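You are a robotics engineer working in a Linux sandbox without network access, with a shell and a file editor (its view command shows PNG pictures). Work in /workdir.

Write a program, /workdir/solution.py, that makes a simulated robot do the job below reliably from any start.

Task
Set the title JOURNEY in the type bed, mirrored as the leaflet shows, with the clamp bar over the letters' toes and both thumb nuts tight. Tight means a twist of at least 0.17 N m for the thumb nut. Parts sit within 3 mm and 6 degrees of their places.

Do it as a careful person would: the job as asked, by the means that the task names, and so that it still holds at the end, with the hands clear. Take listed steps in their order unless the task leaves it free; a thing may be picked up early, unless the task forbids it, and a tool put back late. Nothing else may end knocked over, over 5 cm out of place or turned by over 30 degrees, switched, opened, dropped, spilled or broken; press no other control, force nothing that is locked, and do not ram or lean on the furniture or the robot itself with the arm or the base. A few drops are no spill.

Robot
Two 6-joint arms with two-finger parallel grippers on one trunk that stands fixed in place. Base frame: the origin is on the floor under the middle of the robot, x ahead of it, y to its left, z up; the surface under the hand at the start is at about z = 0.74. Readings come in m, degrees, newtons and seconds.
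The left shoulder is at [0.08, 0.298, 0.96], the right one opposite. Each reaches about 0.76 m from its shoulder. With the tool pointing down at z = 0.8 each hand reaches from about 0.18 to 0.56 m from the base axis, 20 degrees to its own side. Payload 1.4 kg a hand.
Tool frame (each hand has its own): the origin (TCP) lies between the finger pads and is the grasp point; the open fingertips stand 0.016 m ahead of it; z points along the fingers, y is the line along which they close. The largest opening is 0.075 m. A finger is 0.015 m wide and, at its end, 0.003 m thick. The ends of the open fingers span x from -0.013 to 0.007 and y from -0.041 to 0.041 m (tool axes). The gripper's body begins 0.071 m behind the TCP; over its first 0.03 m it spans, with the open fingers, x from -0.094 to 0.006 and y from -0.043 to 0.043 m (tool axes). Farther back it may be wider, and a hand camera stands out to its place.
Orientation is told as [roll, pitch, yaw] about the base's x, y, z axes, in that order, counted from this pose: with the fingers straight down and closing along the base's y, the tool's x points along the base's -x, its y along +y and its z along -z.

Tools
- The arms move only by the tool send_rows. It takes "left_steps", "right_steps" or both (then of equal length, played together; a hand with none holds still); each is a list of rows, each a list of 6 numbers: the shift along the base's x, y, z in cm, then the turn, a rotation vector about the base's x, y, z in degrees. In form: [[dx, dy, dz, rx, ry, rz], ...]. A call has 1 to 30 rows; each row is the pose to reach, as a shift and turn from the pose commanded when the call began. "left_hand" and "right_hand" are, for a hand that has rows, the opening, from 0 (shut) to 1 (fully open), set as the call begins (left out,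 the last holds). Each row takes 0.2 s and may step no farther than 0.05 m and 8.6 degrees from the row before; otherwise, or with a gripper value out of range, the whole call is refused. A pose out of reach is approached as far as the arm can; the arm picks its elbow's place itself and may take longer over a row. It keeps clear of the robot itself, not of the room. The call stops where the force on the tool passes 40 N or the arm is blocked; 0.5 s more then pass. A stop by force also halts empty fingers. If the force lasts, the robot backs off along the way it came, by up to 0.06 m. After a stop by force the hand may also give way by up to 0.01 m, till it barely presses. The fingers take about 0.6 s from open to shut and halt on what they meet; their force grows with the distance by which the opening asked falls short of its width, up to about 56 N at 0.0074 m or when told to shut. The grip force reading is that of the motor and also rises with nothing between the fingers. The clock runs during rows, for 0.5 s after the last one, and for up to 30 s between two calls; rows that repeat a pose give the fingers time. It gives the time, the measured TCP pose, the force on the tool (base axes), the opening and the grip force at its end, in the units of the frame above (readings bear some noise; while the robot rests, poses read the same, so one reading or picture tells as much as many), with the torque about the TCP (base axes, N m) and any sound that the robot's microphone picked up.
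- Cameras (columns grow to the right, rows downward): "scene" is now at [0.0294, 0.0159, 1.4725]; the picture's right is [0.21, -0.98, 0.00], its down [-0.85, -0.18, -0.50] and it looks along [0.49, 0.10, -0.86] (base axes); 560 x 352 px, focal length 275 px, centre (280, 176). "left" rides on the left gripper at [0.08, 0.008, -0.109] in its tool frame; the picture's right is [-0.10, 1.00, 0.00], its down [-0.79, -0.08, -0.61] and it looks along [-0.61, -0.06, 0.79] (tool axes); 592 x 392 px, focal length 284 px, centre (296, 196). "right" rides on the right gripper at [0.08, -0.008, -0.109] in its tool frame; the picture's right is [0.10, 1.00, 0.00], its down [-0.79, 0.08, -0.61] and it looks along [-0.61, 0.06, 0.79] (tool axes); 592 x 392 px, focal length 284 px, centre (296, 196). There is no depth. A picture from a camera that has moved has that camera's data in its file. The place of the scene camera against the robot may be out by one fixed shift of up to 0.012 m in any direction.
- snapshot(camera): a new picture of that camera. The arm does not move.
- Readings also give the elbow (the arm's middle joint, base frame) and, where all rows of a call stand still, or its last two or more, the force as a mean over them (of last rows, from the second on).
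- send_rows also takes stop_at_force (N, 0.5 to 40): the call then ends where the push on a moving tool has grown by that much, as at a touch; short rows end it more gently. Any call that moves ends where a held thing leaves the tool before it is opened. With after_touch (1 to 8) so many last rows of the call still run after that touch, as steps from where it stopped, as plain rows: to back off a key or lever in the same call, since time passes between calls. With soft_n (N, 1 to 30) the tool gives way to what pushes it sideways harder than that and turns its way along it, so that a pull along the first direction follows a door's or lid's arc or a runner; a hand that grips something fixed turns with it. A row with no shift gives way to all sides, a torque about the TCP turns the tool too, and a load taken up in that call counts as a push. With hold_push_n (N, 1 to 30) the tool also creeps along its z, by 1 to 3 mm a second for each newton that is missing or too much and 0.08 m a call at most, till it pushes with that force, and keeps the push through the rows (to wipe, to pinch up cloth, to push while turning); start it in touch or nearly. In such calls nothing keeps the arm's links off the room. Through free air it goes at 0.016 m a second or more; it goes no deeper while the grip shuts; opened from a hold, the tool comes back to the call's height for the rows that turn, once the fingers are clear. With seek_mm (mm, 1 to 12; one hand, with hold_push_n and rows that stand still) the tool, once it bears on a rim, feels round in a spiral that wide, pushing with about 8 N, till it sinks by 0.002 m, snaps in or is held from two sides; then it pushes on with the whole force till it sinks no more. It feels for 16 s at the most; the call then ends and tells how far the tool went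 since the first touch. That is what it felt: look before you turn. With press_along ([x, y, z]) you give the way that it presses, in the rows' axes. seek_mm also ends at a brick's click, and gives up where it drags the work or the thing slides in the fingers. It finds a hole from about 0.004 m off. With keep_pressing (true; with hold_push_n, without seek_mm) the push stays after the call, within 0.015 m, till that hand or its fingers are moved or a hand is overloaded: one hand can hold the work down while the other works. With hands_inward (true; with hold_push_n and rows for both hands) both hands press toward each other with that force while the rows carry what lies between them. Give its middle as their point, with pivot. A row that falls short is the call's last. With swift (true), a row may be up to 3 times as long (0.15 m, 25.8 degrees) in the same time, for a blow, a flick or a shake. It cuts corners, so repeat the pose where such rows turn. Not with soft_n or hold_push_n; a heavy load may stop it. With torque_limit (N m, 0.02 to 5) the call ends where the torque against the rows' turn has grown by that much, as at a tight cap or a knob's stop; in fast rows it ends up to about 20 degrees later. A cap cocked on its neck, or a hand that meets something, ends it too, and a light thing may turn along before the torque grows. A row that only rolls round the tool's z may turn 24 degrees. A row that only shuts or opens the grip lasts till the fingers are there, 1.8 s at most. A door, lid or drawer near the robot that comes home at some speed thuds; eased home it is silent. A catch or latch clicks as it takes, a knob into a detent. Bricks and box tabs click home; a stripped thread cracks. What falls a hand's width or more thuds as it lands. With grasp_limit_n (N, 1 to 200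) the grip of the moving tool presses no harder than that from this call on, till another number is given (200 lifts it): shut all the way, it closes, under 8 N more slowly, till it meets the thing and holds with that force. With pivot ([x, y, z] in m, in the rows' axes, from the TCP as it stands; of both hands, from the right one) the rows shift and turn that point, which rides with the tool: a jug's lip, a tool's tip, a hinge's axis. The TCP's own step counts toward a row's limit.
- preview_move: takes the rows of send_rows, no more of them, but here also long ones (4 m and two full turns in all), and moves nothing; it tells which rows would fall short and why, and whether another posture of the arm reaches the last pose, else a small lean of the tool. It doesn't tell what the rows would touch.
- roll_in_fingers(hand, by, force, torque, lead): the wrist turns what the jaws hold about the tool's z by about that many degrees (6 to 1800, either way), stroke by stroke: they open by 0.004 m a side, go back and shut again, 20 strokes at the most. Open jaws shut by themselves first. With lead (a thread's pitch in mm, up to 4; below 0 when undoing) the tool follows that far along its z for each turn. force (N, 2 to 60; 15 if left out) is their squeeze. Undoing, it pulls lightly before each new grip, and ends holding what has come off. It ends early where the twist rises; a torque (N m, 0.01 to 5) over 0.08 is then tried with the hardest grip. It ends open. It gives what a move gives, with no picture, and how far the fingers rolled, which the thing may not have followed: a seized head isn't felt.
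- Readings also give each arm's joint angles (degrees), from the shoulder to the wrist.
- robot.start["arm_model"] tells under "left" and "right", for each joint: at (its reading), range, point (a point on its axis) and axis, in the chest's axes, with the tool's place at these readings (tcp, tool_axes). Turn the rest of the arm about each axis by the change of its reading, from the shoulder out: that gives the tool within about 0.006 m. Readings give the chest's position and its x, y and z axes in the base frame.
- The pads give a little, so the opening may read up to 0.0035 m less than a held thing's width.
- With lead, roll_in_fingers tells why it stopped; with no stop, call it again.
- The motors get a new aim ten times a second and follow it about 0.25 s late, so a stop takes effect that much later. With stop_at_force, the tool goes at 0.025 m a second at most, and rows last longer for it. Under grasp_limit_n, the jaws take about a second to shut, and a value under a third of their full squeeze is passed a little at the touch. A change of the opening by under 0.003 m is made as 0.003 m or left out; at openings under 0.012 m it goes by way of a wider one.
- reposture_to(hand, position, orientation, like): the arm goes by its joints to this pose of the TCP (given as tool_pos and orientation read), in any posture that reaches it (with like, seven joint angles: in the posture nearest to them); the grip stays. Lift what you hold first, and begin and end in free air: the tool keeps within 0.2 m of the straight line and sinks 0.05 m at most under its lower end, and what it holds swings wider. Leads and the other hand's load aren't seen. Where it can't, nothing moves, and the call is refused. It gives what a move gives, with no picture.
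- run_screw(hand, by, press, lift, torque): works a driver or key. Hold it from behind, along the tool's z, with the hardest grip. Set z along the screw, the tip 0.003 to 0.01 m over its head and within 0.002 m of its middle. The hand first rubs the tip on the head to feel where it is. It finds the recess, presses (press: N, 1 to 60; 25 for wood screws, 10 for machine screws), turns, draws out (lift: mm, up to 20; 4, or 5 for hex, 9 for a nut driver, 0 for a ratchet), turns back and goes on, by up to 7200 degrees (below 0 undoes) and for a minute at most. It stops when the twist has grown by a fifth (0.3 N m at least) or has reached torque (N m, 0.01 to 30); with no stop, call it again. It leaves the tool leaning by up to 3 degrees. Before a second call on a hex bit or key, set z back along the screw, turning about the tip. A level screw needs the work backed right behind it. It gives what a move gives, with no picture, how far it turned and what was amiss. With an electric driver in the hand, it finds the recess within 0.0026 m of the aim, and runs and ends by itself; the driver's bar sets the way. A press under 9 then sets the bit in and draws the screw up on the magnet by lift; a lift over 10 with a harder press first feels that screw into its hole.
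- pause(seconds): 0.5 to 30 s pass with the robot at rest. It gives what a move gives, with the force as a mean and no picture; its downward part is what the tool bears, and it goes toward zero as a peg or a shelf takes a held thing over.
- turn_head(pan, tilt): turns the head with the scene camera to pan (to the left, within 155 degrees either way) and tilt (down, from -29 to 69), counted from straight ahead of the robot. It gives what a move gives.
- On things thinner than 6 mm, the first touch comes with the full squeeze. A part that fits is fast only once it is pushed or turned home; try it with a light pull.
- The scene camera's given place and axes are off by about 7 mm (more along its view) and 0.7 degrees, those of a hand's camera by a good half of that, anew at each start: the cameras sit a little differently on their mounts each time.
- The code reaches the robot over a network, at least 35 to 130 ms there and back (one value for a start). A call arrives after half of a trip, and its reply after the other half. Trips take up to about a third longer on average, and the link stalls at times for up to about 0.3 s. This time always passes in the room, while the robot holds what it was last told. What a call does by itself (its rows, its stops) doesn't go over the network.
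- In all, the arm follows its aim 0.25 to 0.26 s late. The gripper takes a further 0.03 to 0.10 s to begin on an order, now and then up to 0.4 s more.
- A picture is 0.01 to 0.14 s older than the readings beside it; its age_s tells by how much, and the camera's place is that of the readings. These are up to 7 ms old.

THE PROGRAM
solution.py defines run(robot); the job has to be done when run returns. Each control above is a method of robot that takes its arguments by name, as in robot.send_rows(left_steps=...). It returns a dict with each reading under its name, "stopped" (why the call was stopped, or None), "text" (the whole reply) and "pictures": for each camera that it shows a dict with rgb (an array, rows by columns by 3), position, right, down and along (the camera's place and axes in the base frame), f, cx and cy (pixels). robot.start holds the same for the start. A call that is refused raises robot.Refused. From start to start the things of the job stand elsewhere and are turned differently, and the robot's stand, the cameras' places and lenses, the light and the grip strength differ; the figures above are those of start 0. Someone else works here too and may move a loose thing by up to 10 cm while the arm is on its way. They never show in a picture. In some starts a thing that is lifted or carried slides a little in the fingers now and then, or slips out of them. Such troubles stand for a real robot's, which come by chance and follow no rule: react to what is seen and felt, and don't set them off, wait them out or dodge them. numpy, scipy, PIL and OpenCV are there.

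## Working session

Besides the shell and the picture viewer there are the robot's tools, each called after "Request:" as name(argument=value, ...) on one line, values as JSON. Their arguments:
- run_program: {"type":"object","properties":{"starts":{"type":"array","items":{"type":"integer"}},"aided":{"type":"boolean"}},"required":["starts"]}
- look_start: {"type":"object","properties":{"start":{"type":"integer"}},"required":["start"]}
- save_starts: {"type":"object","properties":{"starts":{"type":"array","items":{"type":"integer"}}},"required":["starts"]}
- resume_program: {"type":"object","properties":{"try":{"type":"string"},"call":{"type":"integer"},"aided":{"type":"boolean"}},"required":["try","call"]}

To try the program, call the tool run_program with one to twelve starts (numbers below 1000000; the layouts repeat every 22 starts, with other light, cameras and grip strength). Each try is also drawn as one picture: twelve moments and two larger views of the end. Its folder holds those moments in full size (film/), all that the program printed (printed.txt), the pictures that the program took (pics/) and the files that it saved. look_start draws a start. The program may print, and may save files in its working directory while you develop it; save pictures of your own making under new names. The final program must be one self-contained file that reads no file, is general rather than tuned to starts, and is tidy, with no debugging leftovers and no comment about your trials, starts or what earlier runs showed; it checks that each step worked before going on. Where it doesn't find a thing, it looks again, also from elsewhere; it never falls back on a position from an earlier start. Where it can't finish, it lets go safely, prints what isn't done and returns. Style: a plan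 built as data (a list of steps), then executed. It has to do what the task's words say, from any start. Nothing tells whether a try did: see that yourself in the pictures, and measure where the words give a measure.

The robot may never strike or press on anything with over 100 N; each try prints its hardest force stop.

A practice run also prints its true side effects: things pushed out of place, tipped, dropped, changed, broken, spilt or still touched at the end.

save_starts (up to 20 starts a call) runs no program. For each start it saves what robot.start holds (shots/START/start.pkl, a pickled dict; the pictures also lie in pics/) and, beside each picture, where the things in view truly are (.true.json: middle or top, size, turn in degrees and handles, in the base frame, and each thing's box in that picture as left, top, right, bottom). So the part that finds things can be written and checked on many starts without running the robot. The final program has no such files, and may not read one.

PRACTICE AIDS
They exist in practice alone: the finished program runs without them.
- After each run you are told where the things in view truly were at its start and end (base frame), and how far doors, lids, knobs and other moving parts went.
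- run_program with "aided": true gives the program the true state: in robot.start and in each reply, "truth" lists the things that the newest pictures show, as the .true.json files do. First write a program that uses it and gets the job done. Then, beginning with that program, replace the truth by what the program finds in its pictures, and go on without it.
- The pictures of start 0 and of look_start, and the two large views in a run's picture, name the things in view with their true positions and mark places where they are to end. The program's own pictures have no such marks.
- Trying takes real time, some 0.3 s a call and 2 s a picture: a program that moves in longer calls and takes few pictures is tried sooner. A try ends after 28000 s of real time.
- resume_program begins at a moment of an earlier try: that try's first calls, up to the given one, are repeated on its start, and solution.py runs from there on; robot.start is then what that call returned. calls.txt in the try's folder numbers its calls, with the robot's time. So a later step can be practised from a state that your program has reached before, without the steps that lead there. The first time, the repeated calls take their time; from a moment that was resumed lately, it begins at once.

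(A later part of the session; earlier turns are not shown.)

View /tmp/a.png

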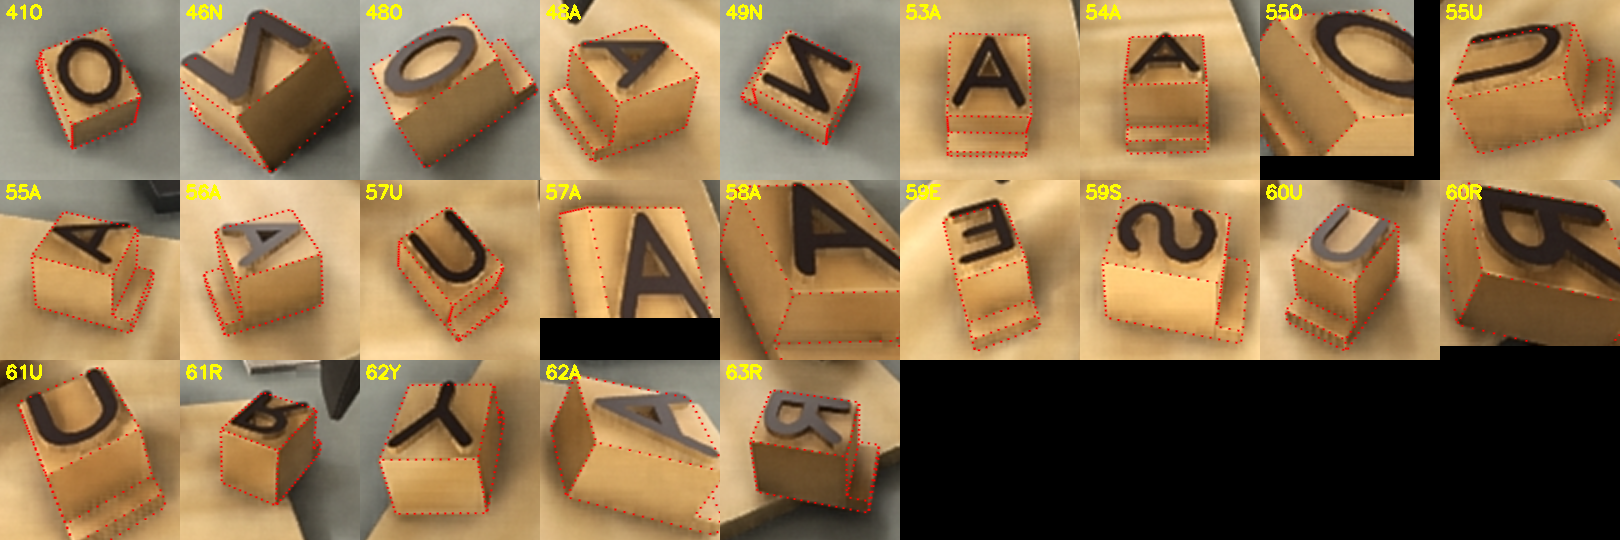

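```bash
cd /workdir; ls; ls dev runs; cat dev/kin.py; cat dev/eng.py
```

```text
dev
pics
runs
shots
solution.py
start0
summ.py
dev:
ba.py
base0.py
eng.py
kin.py
mont.py

runs:
002_start1
004_start0
005_start0
006_start0
007_start29
007_start7
007_start9
import numpy as np, time, pickle, os
from scipy.spatial.transform import Rotation as Rot
np.set_printoptions(precision=4,suppress=True,linewidth=160)
R0=np.diag([-1.,1,-1])
def rx(a): c,s=np.cos(np.radians(a)),np.sin(np.radians(a)); return np.array([[1,0,0],[0,c,-s],[0,s,c]])
def ry(a): c,s=np.cos(np.radians(a)),np.sin(np.radians(a)); return np.array([[c,0,s],[0,1,0],[-s,0,c]])
def rz(a): c,s=np.cos(np.radians(a)),np.sin(np.radians(a)); return np.array([[c,-s,0],[s,c,0],[0,0,1]])
def rpy2R(o): return Rot.from_euler('xyz',o,degrees=True).as_matrix()@R0
def R2rpy(R): return Rot.from_matrix(R@R0.T).as_euler('xyz',degrees=True)
SG={'left':1,'right':-1}
LO=np.array([-148,-88,2,-88,2,-118.]); HI=np.array([173,118,175,88,178,118.])
def fk(side,q):
    s=SG[side]; R=rz(-s*q[0]); p=np.array([0.06,0.3*s,0.96])+R@[0.02,0,0]
    R=R@ry(q[1]); p=p+R@[0,0,0.264]
    R=R@ry(q[2]-90); p=p+R@[0.245,0,0.06]
    R=R@ry(q[3]-90); p=p+R@[0,0,-0.074]
    R=R@rx(s*(q[4]-90))@rz(s*q[5]); p=p+R@[-0.044,0,-0.1663]
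    return p,R@R0
def ik(side,p,R):
    s=SG[side]
    w=np.array(p)-R@[0.044,0,0.1663]-[0.06,0.3*s,0.96]
    az=np.degrees(np.arctan2(w[1],w[0]))
    M=rz(-az)@R@R0
    a6=-np.degrees(np.arcsin(np.clip(M[1,2],-1,1))); pit=np.degrees(np.arctan2(M[0,2],M[2,2])); a7=np.degrees(np.arctan2(M[1,0],M[1,1]))
    j=rz(-az)@w-[0.02,0,0]-ry(pit)@[0,0,-0.074]
    l1,l2=0.264,np.hypot(0.245,0.06); d=np.hypot(j[0],j[2])
    c=(d*d-l1*l1-l2*l2)/(2*l1*l2)
    if abs(c)>1: return None
    b=np.arccos(c)
    q2=np.degrees(np.arctan2(j[0],j[2])-np.arctan2(l2*np.sin(b),l1+l2*np.cos(b)))
    q4=np.degrees(b)+np.degrees(np.arctan2(0.06,0.245))
    return np.array([-s*az,q2,q4,pit+180-q2-q4,90+s*a6,s*a7])
def ok(side,p,R,m=1):
    q=ik(side,p,R)
    return q is not None and (q>LO+m).all() and (q<HI-m).all() and q[2]>20
class Arm:
    def __init__(s,robot,side):
        s.robot=robot; s.side=side; s.r=robot.start
        s.p=np.array(s.r[side+'_tool_pos']); s.R=rpy2R(s.r[side+'_orientation'])
    def rows(s,p,R,step=0.04,astep=8):
        d=np.array(p)-s.p; rv=Rot.from_matrix(R@s.R.T).as_rotvec(degrees=True)
        n=max(1,int(np.ceil(max(np.linalg.norm(d)/step,np.linalg.norm(rv)/astep))))
        return [list(np.r_[d*100,rv]*(i+1)/n) for i in range(n)]
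    def go(s,p,R,hand=None,hold=2,step=0.04,**kw):
        if not ok(s.side,p,R):
            print('UNREACH',p,R2rpy(R),ik(s.side,p,R)); return None
        rows=s.rows(p,R,step); rows+= [rows[-1]]*hold
        a={s.side+'_steps':rows}
        if hand is not None: a[s.side+'_hand']=hand
        s.r=s.robot.send_rows(**a,**kw)
        s.p=np.array(p,float); s.R=R
        print(s.side,'cmd',np.round(p,4),np.round(R2rpy(R),1),'got',s.r[s.side+'_tool_pos'],s.r[s.side+'_orientation'],s.r['stopped'],s.r[s.side+'_contact_force'],s.r[s.side+'_finger_gap'],s.r['time_s'])
        return s.r
import numpy as np, cv2, pickle
from scipy.spatial.transform import Rotation as Rot
from kin import *
MM=1e-3
def unit(v): v=np.asarray(v,float); return v/np.maximum(np.linalg.norm(v,axis=-1,keepdims=True),1e-12)
def pose(R=np.eye(3),p=(0,0,0)):
    T=np.eye(4); T[:3,:3]=R; T[:3,3]=p; return T
def inv(T): return pose(T[:3,:3].T,-T[:3,:3].T@T[:3,3])
def at(T,P): return np.asarray(P)@T[:3,:3].T+T[:3,3]
def nudge(T,d):
    return pose(cv2.Rodrigues(np.asarray(d[:3],float))[0]@T[:3,:3],T[:3,3]+d[3:])
def apart(A,B):
    return np.r_[cv2.Rodrigues(A[:3,:3]@B[:3,:3].T)[0].ravel(),A[:3,3]-B[:3,3]]
class Shape:
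    def __init__(s,step):
        s.step=step; s.pts=np.zeros((0,3)); s.tan=np.zeros((0,3)); s.out=np.zeros((0,3)); s.boxes=[]; s.cyls=[]; s.tag=np.zeros(0,int); s.n=0
    def add(s,p,t,o):
        s.pts=np.r_[s.pts,p]; s.tan=np.r_[s.tan,np.broadcast_to(unit(t),p.shape)]; s.out=np.r_[s.out,np.broadcast_to(unit(o),p.shape)]
        s.tag=np.r_[s.tag,np.full(len(p),s.n)]; s.n+=1
    def line(s,a,b,o,n=None):
        a,b=np.array(a)*MM,np.array(b)*MM
        n=n or max(2,round(np.linalg.norm(b-a)/s.step))
        s.add(a+np.outer((np.arange(n)+.5)/n,b-a),b-a,o)
    def prism(s,poly,axis,lo,hi,rests=False):
        def P(q,h): return np.roll([h,q[0],q[1]],axis)
        poly=np.array(poly,float); e=np.roll(poly,-1,0)-poly; nr=unit(np.c_[e[:,1],-e[:,0]])
        for i,q in enumerate(poly):
            s.line(P(q,hi),P(q+e[i],hi),P(nr[i],1)); s.line(P(q,lo),P(q+e[i],lo),P(nr[i],1 if rests else -1))
            s.line(P(q,lo),P(q,hi),P(nr[i]+nr[i-1],0))
    def box(s,lo,hi): s.boxes.append(np.array([lo,hi])*MM)
    def ring(s,c,r,up,n=None,side=1):
        n=n or max(12,round(2*np.pi*r*MM/s.step)); a=np.arange(n)*2*np.pi/n; d=np.c_[np.cos(a),np.sin(a),0*a]
        s.add((np.array(c)+r*d)*MM,np.cross([0,0,1],d),d*side+[0,0,up])
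    def cyl(s,x,y,r,z0,z1): s.cyls.append(np.array([x,y,r,z0,z1])*MM)
    def blocks(s,P,eye):
        d=eye-P; d[np.abs(d)<1e-9]=1e-9; hit=np.zeros(len(P),bool)
        for b in s.boxes:
            t=(b[:,None]-P)/d
            hit|=np.maximum(t.min(0).max(1),0)<t.max(0).min(1)
        for x,y,r,z0,z1 in s.cyls:
            q=P[:,:2]-[x,y]; a=(d[:,:2]**2).sum(1); b=(q*d[:,:2]).sum(1); disc=b*b-a*((q*q).sum(1)-r*r)
            root=np.sqrt(np.maximum(disc,0)); tz=(np.array([[z0],[z1]])-P[:,2])/d[:,2]
            hit|=(disc>0)&(np.maximum(np.maximum((-b-root)/a,tz.min(0)),0)<np.minimum((-b+root)/a,tz.max(0)))
        return hit
    def seen(s,eye,all_=False):
        P,T,O=[s.pts],[s.tan],[s.out]
        for x,y,r,z0,z1 in s.cyls:
            v=eye[:2]-[x,y]; a=np.arccos(min(1,r/np.linalg.norm(v))); z=z0+(z1-z0)*(np.arange(8)+.5)/8
            for k in (-a,a):
                k+=np.arctan2(v[1],v[0]); o=np.array([np.cos(k),np.sin(k),0])
                P.append(np.c_[np.full(8,x+r*o[0]),np.full(8,y+r*o[1]),z]); T.append(np.tile([0,0,1.],(8,1))); O.append(np.tile(o,(8,1)))
        P,T,O=np.vstack(P),np.vstack(T),np.vstack(O)
        v=~s.blocks(P+O*5e-5,eye)
        if all_: return P,T,v
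        return P[v],T[v]
def rect(x0,x1,y0,y1): return [(x0,y0),(x1,y0),(x1,y1),(x0,y1)]
BED0=dict(bx=117,by=42,h=9.5,lx=115.6,ly0=-28.6,ly1=-5.7,lh=14.5,fxi=73,fxo=79.4,fy0=3.3,fyi=28.4,fyo=35.8,fh=19.5,sx=101.6,sy=-14.2,sh=34,sr=3)
def make_bed(bx,by,h,lx,ly0,ly1,lh,fxi,fxo,fy0,fyi,fyo,fh,sx,sy,sh,sr,step=4e-3):
    s=Shape(step)
    s.prism(rect(-bx,bx,-by,by),2,0,h); s.box((-bx,-by,0),(bx,by,h))
    s.prism(rect(-lx,lx,ly0,ly1),2,h,lh,True); s.box((-lx,ly0,h),(lx,ly1,lh))
    s.prism([(-fxo,fy0),(-fxi,fy0),(-fxi,fyi),(fxi,fyi),(fxi,fy0),(fxo,fy0),(fxo,fyo),(-fxo,fyo)],2,h,fh,True)
    s.box((-fxo,fyi,h),(fxo,fyo,fh))
    for k in (-1,1):
        s.box((k*fxi,fy0,h),(k*fxo,fyi,fh)); s.cyl(k*sx,sy,sr,lh,sh); s.ring((k*sx,sy,lh),sr,1)
    return s
class View:
    def __init__(s,pic,T=None):
        s.rgb=pic['rgb']; s.f=pic['f']; s.c=np.array([pic['cx'],pic['cy']])-.5
        s.T=pose(Rot.from_matrix(np.c_[pic['right'],pic['down'],pic['along']]).as_matrix(),pic['position']) if T is None else T
        s.lin=cv2.GaussianBlur(s.rgb.astype(np.float32)+25,(0,0),0.7); s.log=np.log(s.lin)
        s.free=np.ones(s.rgb.shape[:2],np.uint8); s.free[[0,1,-2,-1]]=0; s.free[:,[0,1,-2,-1]]=0
    def pix(s,P):
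        q=(P-s.T[:3,3])@s.T[:3,:3]; return q[...,:2]/np.maximum(q[...,2:],1e-3)*s.f+s.c
    def ray(s,u):
        u=(np.asarray(u,float)-s.c)/s.f; return np.concatenate([u,np.ones(u.shape[:-1]+(1,))],-1)@s.T[:3,:3].T
    def onplane(s,u,z):
        d=s.ray(u); return s.T[:3,3]+d*((z-s.T[2,3])/d[...,2:])
    def clear(s,u): return sample(s.free,u,cv2.INTER_NEAREST)>0
def sample(im,u,how=cv2.INTER_LINEAR):
    u=np.asarray(u,np.float32); sh=u.shape[:-1]
    if u.size==0: return np.zeros(sh+im.shape[2:],im.dtype)
    return cv2.remap(im,u.reshape(sh[0],-1,2),None,how).reshape(sh+im.shape[2:])
def probe(v,P,Tn,reach,sigma):
    u=v.pix(P); t=unit(v.pix(P+Tn*1e-4)-u); n=np.c_[-t[:,1],t[:,0]]
    k=np.arange(-reach-1,reach+1.01,0.5)
    g=u[:,None]+k[None,:,None]*n[:,None]
    pr=sum(sample(v.lin,g+a*t[:,None]) for a in (-1.3,0,1.3))/3
    d=np.linalg.norm(pr[:,2:]-pr[:,:-2],axis=2); k=k[1:-1]
    d*=v.clear(g)[:,1:-1]
    peak=(d[:,1:-1]>d[:,:-2])&(d[:,1:-1]>=d[:,2:])&(d[:,:-2]>0)&(d[:,2:]>0)
    off=k[1:-1]+0.25*(d[:,:-2]-d[:,2:])/np.minimum(d[:,:-2]-2*d[:,1:-1]+d[:,2:],-1e-6)*peak
    dd=(d[:,1:-1]/np.maximum(pr[:,2:-2].mean(2),1))**2
    w=peak*dd/(dd+0.06**2)*np.exp(-.5*(off/sigma)**2)
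    j=w.argmax(1); i=np.arange(len(j))
    return u,n,off[i,j],w[i,j]
def visible(v,shape,T):
    P,Tn=shape.seen(at(inv(T),v.T[:3,3])); P=at(T,P); Tn=Tn@T[:3,:3].T
    k=v.clear(v.pix(P)); return P[k],Tn[k]
def fit(v,shape,T,info,sigmas=(6,4,3,2,1.5,1,1),T0=None):
    T0=T if T0 is None else T0; score=0
    for sg in sigmas:
        P,Tn=visible(v,shape,T)
        if len(P)<8: return T,0
        u,n,off,w=probe(v,P,Tn,np.ceil(2.2*sg),sg)
        q=(P-v.T[:3,3])@v.T[:3,:3]
        G=(np.c_[n,-(n*q[:,:2]).sum(1)/q[:,2]]*v.f/q[:,2:])@v.T[:3,:3].T
        J=np.c_[np.cross(P-T[:3,3],G),G]
        W=w/(0.7*sg)**2; d=np.zeros(6)
        for _ in range(3):
            Wk=W if _==0 else w/(0.7*sg)**2/(1+((off-J@d)/(0.5*sg))**2)
            d=np.linalg.solve(J.T@(J*Wk[:,None])+info,J.T@(Wk*off)-info@apart(T,T0))
        T=nudge(T,d); score=w.mean()
    return T,score
def prior(deg,mm): return np.diag(1/np.r_[np.radians(np.broadcast_to(deg,3)),np.broadcast_to(mm,3)*MM]**2)
def draw(v,items,s=2,gamma=0.6,crop=None):
    im=cv2.resize((255*(v.rgb/255.)**gamma).astype(np.uint8),None,fx=s,fy=s,interpolation=cv2.INTER_CUBIC)
    for shape,T,col in items:
        for u in v.pix(visible(v,shape,T)[0]): cv2.circle(im,tuple(np.round(((u+.5)*s-.5)*16).astype(int).tolist()),8,col,-1,cv2.LINE_AA,4)
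    if crop is not None: x0,y0,x1,y1=[int(c) for c in crop]; im=im[max(0,y0*s):y1*s,max(0,x0*s):x1*s]
    return im[::-1,::-1].copy()
def edge_maps(v,spread):
    key=('maps',spread)
    if key not in v.__dict__:
        gx,gy=cv2.Sobel(v.log,-1,1,0,scale=1/8),cv2.Sobel(v.log,-1,0,1,scale=1/8)
        a,b,c=(gx*gx).sum(2),(gx*gy).sum(2),(gy*gy).sum(2); tot=a+c
        st=tot/(tot+0.06**2)*cv2.erode(v.free,np.ones((3,3))); M=[]
        for t in np.arange(8)*np.pi/8:
            al=(a*np.cos(t)**2+2*b*np.cos(t)*np.sin(t)+c*np.sin(t)**2)/(tot+1e-9)
            m=cv2.blur(cv2.dilate((st*al**6).astype(np.float32),np.ones((spread,spread))),(spread,spread))
            m[v.free==0]=0.3; M.append(m)
        v.__dict__[key]=np.array(M)
    return v.__dict__[key]
def scan(v,shape,T,shifts,spread,most=160):
    P,Tn=shape.seen(at(inv(T),v.T[:3,3])); P=at(T,P); Tn=Tn@T[:3,:3].T
    t=v.pix(P+Tn*1e-4)-v.pix(P); b=np.round((np.arctan2(t[:,1],t[:,0])+np.pi/2)/np.pi*8).astype(int)%8
    like=(np.abs(Tn@Tn.T)>0.9).sum(1); w=like**-0.5
    k=np.searchsorted(np.cumsum(w)/w.sum(),(np.arange(most)+.5)/most)
    M=edge_maps(v,spread); Rc=v.T[:3,:3]
    q=((P[k]-v.T[:3,3])@Rc).astype(np.float32)[None]+(shifts@Rc).astype(np.float32)[:,None]
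    z=v.f/np.maximum(q[...,2],1e-3)
    x=np.clip(q[...,0]*z+v.c[0]+.5,0,M.shape[2]-1).astype(np.int32); y=np.clip(q[...,1]*z+v.c[1]+.5,0,M.shape[1]-1).astype(np.int32)
    return M[b[k],y,x].mean(1)
def grid(r,step):
    g=np.arange(-r,r+1e-9,step); return np.array([(x,y,0) for x in g for y in g if x*x+y*y<=r*r*1.1])
def search(v,shape,T0,r,deg,dz,info,keep=6,step=0.002):
    c=[]; G=grid(r,step)
    for a in deg:
        for z in dz:
            T=nudge(T0,np.r_[0,0,np.radians(a),0,0,z]); s=scan(v,shape,T,G,5); j=s.argmax()
            c.append((s[j],nudge(T,np.r_[0,0,0,G[j]])))
    c.sort(key=lambda a:-a[0])
    return max((fit(v,shape,T,info,(5,4,3,3,2,2,1.5,1,1),T0) for _,T in c[:keep]),key=lambda a:a[1])
```

```bash
cd /workdir; cat dev/ba.py dev/mont.py summ.py; cat /tmp/l.py /tmp/f2.py /tmp/t.py; ls /tmp/*.pkl /tmp/*.npy
```

```text
from eng import *
def adjust(make,P,free,obs,sigmas=(2,1.5,1,1,0.8,0.8),lens=False,pp={}):
    """obs: list of dict(v,T,group,info,T0,kw); poses shared within a group move together (in camera frame)"""
    P=dict(P); groups=sorted({o['group'] for o in obs}); lp=np.zeros(2); P0=dict(P)
    for sg in sigmas:
        n=len(free)+2+6*len(groups); H=np.eye(n)*1e-2; g=np.zeros(n); rs=[]; done=set(); cache={}
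        for o in obs:
            v,T=o['v'],o['T']; eye=at(inv(T),v.T[:3,3]); kw=o.get('kw',{}); key=str(kw)
            if key not in cache: cache[key]=[make(**P,**kw)]+[make(**{**P,k:P[k]+1e-3},**kw) for k in free]
            sh=cache[key]
            A,Tn,vis=sh[0].seen(eye,True); W=at(T,A); vis&=v.clear(v.pix(W)); W=W[vis]
            u,nn,off,w=probe(v,W,Tn[vis]@T[:3,:3].T,np.ceil(2.2*sg),sg)
            J=np.zeros((len(u),n))
            for i,k in enumerate(free):
                B=sh[i+1].seen(eye,True)[0]
                if len(B)==len(A): J[:,i]=((v.pix(at(T,B[vis]))-u)*nn).sum(1)/1e-3
            if lens:
                d=u-v.c; J[:,len(free)]=(d*nn).sum(1)*0.01; J[:,len(free)+1]=(d*nn).sum(1)*(d*d).sum(1)/v.f**2*0.01
            q=(W-v.T[:3,3])@v.T[:3,:3]
            G=(np.c_[nn,-(nn*q[:,:2]).sum(1)/q[:,2]]*v.f/q[:,2:])@v.T[:3,:3].T
            j=len(free)+2+6*groups.index(o['group']); J[:,j:j+6]=np.c_[np.cross(W-T[:3,3],G),G]
            w=w/0.5**2; H+=J.T@(J*w[:,None]); g+=J.T@(w*off); rs+=list(off[w>1.5])
            if o['group'] not in done:
                done.add(o['group']); H[j:j+6,j:j+6]+=o['info']; g[j:j+6]-=o['info']@apart(T,o['T0'])
        for k,s in pp.items():
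            i=free.index(k); H[i,i]+=1/s**2; g[i]-=(P[k]-P0[k])/s**2
        d=np.linalg.solve(H,g)
        for i,k in enumerate(free): P[k]=P[k]+d[i]
        for o in obs: j=len(free)+2+6*groups.index(o['group']); o['T']=nudge(o['T'],d[j:j+6])
    print('rms',np.std(rs),len(rs),'lens % (f,k1)',d[len(free):len(free)+2])
    sd=np.sqrt(np.diag(np.linalg.inv(H)))
    print({k:round(float(P[k]),2) for k in free}); print('sd',{k:round(float(s),2) for k,s in zip(free,sd)})
    return P
import sys,pickle,numpy as np,cv2
def mont(ims,out,cols=3,scale=1,gamma=1,labels=None):
    o=[]
    for i,im in enumerate(ims):
        im=(255*(im/255.)**gamma).astype(np.uint8)
        if scale!=1: im=cv2.resize(im,None,fx=scale,fy=scale,interpolation=cv2.INTER_CUBIC)
        im=np.ascontiguousarray(im)
        cv2.putText(im,str(labels[i] if labels else i),(5,18),0,0.6,(255,255,0),2); o.append(im)
    H=max(i.shape[0] for i in o);W=max(i.shape[1] for i in o)
    rows=(len(o)+cols-1)//cols
    M=np.zeros((rows*H,cols*W,3),np.uint8)
    for i,im in enumerate(o): M[i//cols*H:i//cols*H+im.shape[0],i%cols*W:i%cols*W+im.shape[1]]=im
    cv2.imwrite(out,M[...,::-1])
def zoom(im,x0,y0,x1,y1,s,gamma=1,grid=20):
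    c=(255*(im[y0:y1,x0:x1]/255.)**gamma).astype(np.uint8)
    c=cv2.resize(c,None,fx=s,fy=s,interpolation=cv2.INTER_CUBIC)
    if grid:
        for x in range((x0+grid-1)//grid*grid,x1,grid):
            X=int((x-x0+.5)*s); cv2.putText(c,str(x),(X+2,10),0,0.4,(255,255,0),1)
            for y in range((y0+grid-1)//grid*grid,y1,grid):
                cv2.circle(c,(X,int((y-y0+.5)*s)),1,(0,255,0),-1)
        for y in range((y0+grid-1)//grid*grid,y1,grid):
            cv2.putText(c,str(y),(2,int((y-y0+.5)*s)-2),0,0.4,(255,255,0),1)
    return c
def stack(ims,out,vert=True):
    if vert:
        W=max(i.shape[1] for i in ims); M=np.vstack([np.pad(i,((0,0),(0,W-i.shape[1]),(0,0))) for i in ims])
    else:
        H=max(i.shape[0] for i in ims); M=np.hstack([np.pad(i,((0,H-i.shape[0]),(0,0),(0,0))) for i in ims])
    cv2.imwrite(out,M[...,::-1])
import json,glob,pickle,sys
for s in map(int,sys.argv[1:]):
    th={}
    for f in glob.glob(f'shots/{s}/pics/*.true.json'):
        for t in json.load(open(f))['things']:
            th[(t['name'],tuple(t['centre']))]=t
    d=pickle.load(open(f'shots/{s}/start.pkl','rb'))
    print('== start',s,d['left_tool_pos'],d['right_tool_pos'],d['head pan, tilt'],d['chest position'], [round(p['f']) for p in d['pictures'].values()])
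    for k,t in sorted(th.items()):
        print('  ',t['name'][:12],t['centre'],t['size'][0] if 'letter' in t['name'] else '', t['yaw'],t['tilt'] or '',end=';')
    print()
import sys; sys.path.insert(0,'dev')
from ba import *; from mont import *
L=pickle.load(open('runs/005_start0/log.pkl','rb'))
TR=dict(O=((.305,.268,.740),107,22),N=((.341,.376,.740),146,22),U=((.511,.282,.748),-59,20),R=((.556,.197,.748),49,20),E=((.55,.334,.748),-140,18),Y=((.589,.26,.748),14,24),A=((.433,.23,.748),-96,24),S=((.497,.35,.748),-87,18))
L0=dict(d=13,toe=6,th=5,h=20,dw=0)
def make(d,toe,th,h,dw,w):
    s=Shape(2e-3); w=w+dw
    s.prism([(-d-toe,0),(d,0),(d,h),(-d,h),(-d,th),(-d-toe,th)],0,-w/2,w/2); s.box((-w/2,-d,0),(w/2,d,h)); s.box((-w/2,-d-toe,0),(w/2,-d,th))
    return s
obs=[]
for i,l in enumerate(L):
    if l[0]!='let': continue
    v=View(l[2]); v.free&=1-np.load(f'/tmp/mask_{l[1]}.npy')
    for n,(p,yaw,w) in TR.items():
        T0=pose(ry(-2.8)@rz(yaw),np.array(p)+rz(yaw)@[0,0.003,0]+[0.008,0.002,-0.002]); c=at(T0,[0,0,.01])
        u=v.pix(c)
        if np.linalg.norm(c-v.T[:3,3])>0.19 or not v.clear(u+np.array([[0,0],[25,0],[-25,0],[0,25],[0,-20]])).all(): continue
        T,sc=search(v,make(**L0,w=w),T0,0.016,(0,),(-0.008,-0.004,0,0.004,0.008),prior(2,10),step=0.001)
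        d=apart(T,T0); print(i,n,round(sc,2),np.degrees(d[:3]),d[3:]*1000)
        if sc>0.42: obs.append(dict(v=v,T=T,T0=T0,group=(i,n),info=prior(2,10),kw=dict(w=w),sc=sc))
P=adjust(make,L0,['toe','th','h','dw'],obs)
pickle.dump([(o['group'],o['T'],o['sc']) for o in obs],open('/tmp/letfits.pkl','wb'))
ims=[]
for o in obs:
    u=o['v'].pix(at(o['T'],[0,0,.01])); ims.append(draw(o['v'],[(make(**P,**o['kw']),o['T'],(255,0,0))],2,1,crop=(u[0]-45,u[1]-45,u[0]+45,u[1]+45)))
mont(ims,'/tmp/a.png',cols=9,labels=[f"{o['group'][0]}{o['group'][1]}" for o in obs])
import sys; sys.path.insert(0,'dev')
from ba import *; from mont import *
D,M=pickle.load(open('/tmp/fing.pkl','rb'))
def toolT(r,side): return pose(rpy2R(r[side+'_orientation']),r[side+'_tool_pos'])
S=[pickle.load(open(f'shots/{s}/start.pkl','rb')) for s in range(24)]
for s in ('left','right'):
    Ts=[inv(toolT(r,s))@View(r['pictures'][s]).T for r in S]
    M[s]=pose(Rot.from_matrix([T[:3,:3] for T in Ts]).mean().as_matrix(),np.mean([T[:3,3] for T in Ts],0))
    print(M[s][:3],np.std([apart(T,M[s]) for T in Ts],0),Rot.from_matrix(M[s][:3,:3]).as_euler('ZYX',degrees=True))
for d,s,p,r in D[4:12]: print(d,s,(inv(toolT(r,s))@View(p).T)[:3,3])
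F0=dict(t0=2.3,t1=6.8,z1=-11,t2=18.5,zt=16,xb=-6.5,zb=17,x1=-34.5,dg=0,yb=0,y1=0.5,xa=6,xc=6,ax=0,az=0)
def make(t0,t1,z1,t2,zt,xb,zb,x1,dg,yb,y1,xa,xc,ax,az,gap):
    s=Shape(2e-3)
    for k in (-1,1):
        g=gap/2+dg
        l=lambda a,b,o,n: s.line(np.add(a,(k*ax,0,k*az)),np.add(b,(k*ax,0,k*az)),o,n)
        l((6,k*(g+t0),zt),(xa,k*(g+t1),z1),(0,k,0),12); l((xa,k*(g+t1),z1),(xc,k*(g+t2),-40),(0,k,0),12)
        l((6,k*(g+0.6),zt),(6,k*(g+t0-0.6),zt),(0,0,1),2)
        if gap>45:
            l((6,k*g,zt),(xb,k*(g+yb),zb),(0,0,1),8); l((xb,k*(g+yb),zb),(x1,k*(g+y1),-20),(-1,0,0),16)
    return s
obs=[]; sh=make(**F0,gap=75); first={}
G=np.array([(x,y,z) for x in np.arange(-10,11,1.) for y in np.arange(-8,9,1.) for z in np.arange(-10,11,1.)])*MM
D=[x for x in D if x[0]!='005_start0']+[(str(i),s,r['pictures'][s],r) for i,r in enumerate(S) for s in ('left','right')]
for d,s,p,r in D:
    v=View(p,M[s]); gap=r[s+'_finger_gap']*1000
    if (d,s) not in first:
        sc=scan(v,sh,np.eye(4),G,3); T,q=fit(v,sh,pose(p=G[sc.argmax()]),prior(0.5,5),(3,2,2,1.5,1,1),np.eye(4)); first[d,s]=T
        if q<0.7: print('skip',d,s,q); continue
    obs.append(dict(v=v,T=first[d,s],T0=np.eye(4),group=(d,s),info=prior(0.25,3),kw=dict(gap=round(gap*2)/2)))
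P=adjust(make,F0,[k for k in F0 if k!='zt'],obs,(2,2,1.5,1.5,1,1,1,0.8,0.8))
for s in ('left','right'):
    E=np.array([apart(T,np.eye(4)) for g,T in {o['group']:o['T'] for o in obs}.items() if g[1]==s])*np.r_[[57.3]*3,[1000]*3]
    print(s,len(E),E.mean(0),E.std(0))
pickle.dump(M,open('/tmp/M.pkl','wb'))
import sys; sys.path.insert(0,'dev')
from ba import *; from mont import *
L=pickle.load(open('runs/005_start0/log.pkl','rb'))
bed=make_bed(**BED0); T0=pose(rz(-65),[0.434,0.05,0.74]); ims=[]; obs=[]
for i,l in enumerate(L):
    if l[0]!='bed' and i not in (41,45,46,21,23): continue
    v=View(l[2]); v.free&=1-np.load(f'/tmp/mask_{l[1]}.npy'); t=time.time()
    T,sc=search(v,bed,T0,0.03,(-4,-2,0,2,4),(-0.012,-0.006,0,0.006,0.012),prior(5,15))
    d=apart(T,T0); print(i,l[1],round(sc,2),np.degrees(d[:3]),d[3:]*1000,round(time.time()-t,2))
    obs.append(dict(v=v,T=T,T0=T0,group=i,info=prior(5,15)))
free=[k for k in BED0 if k not in ('bx',)]
P=adjust(make_bed,BED0,free,obs,(2,1.5,1.5,1,1,1,0.8,0.8,0.8,0.8))
adjust(make_bed,P,free,[dict(o) for o in obs],(0.8,),lens=True)
pickle.dump([(o['group'],o['T']) for o in obs],open('/tmp/bedfits.pkl','wb'))
bed=make_bed(**P)
mont([draw(o['v'],[(bed,o['T'],(255,0,0))],2,crop=(80,40,520,260)) for o in (obs[1],obs[4],obs[12],obs[17])],'/tmp/a.png',cols=2)
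/tmp/M.pkl
/tmp/bedfits.pkl
/tmp/fing.pkl
/tmp/letfits.pkl
/tmp/mask_left.npy
/tmp/mask_right.npy
```

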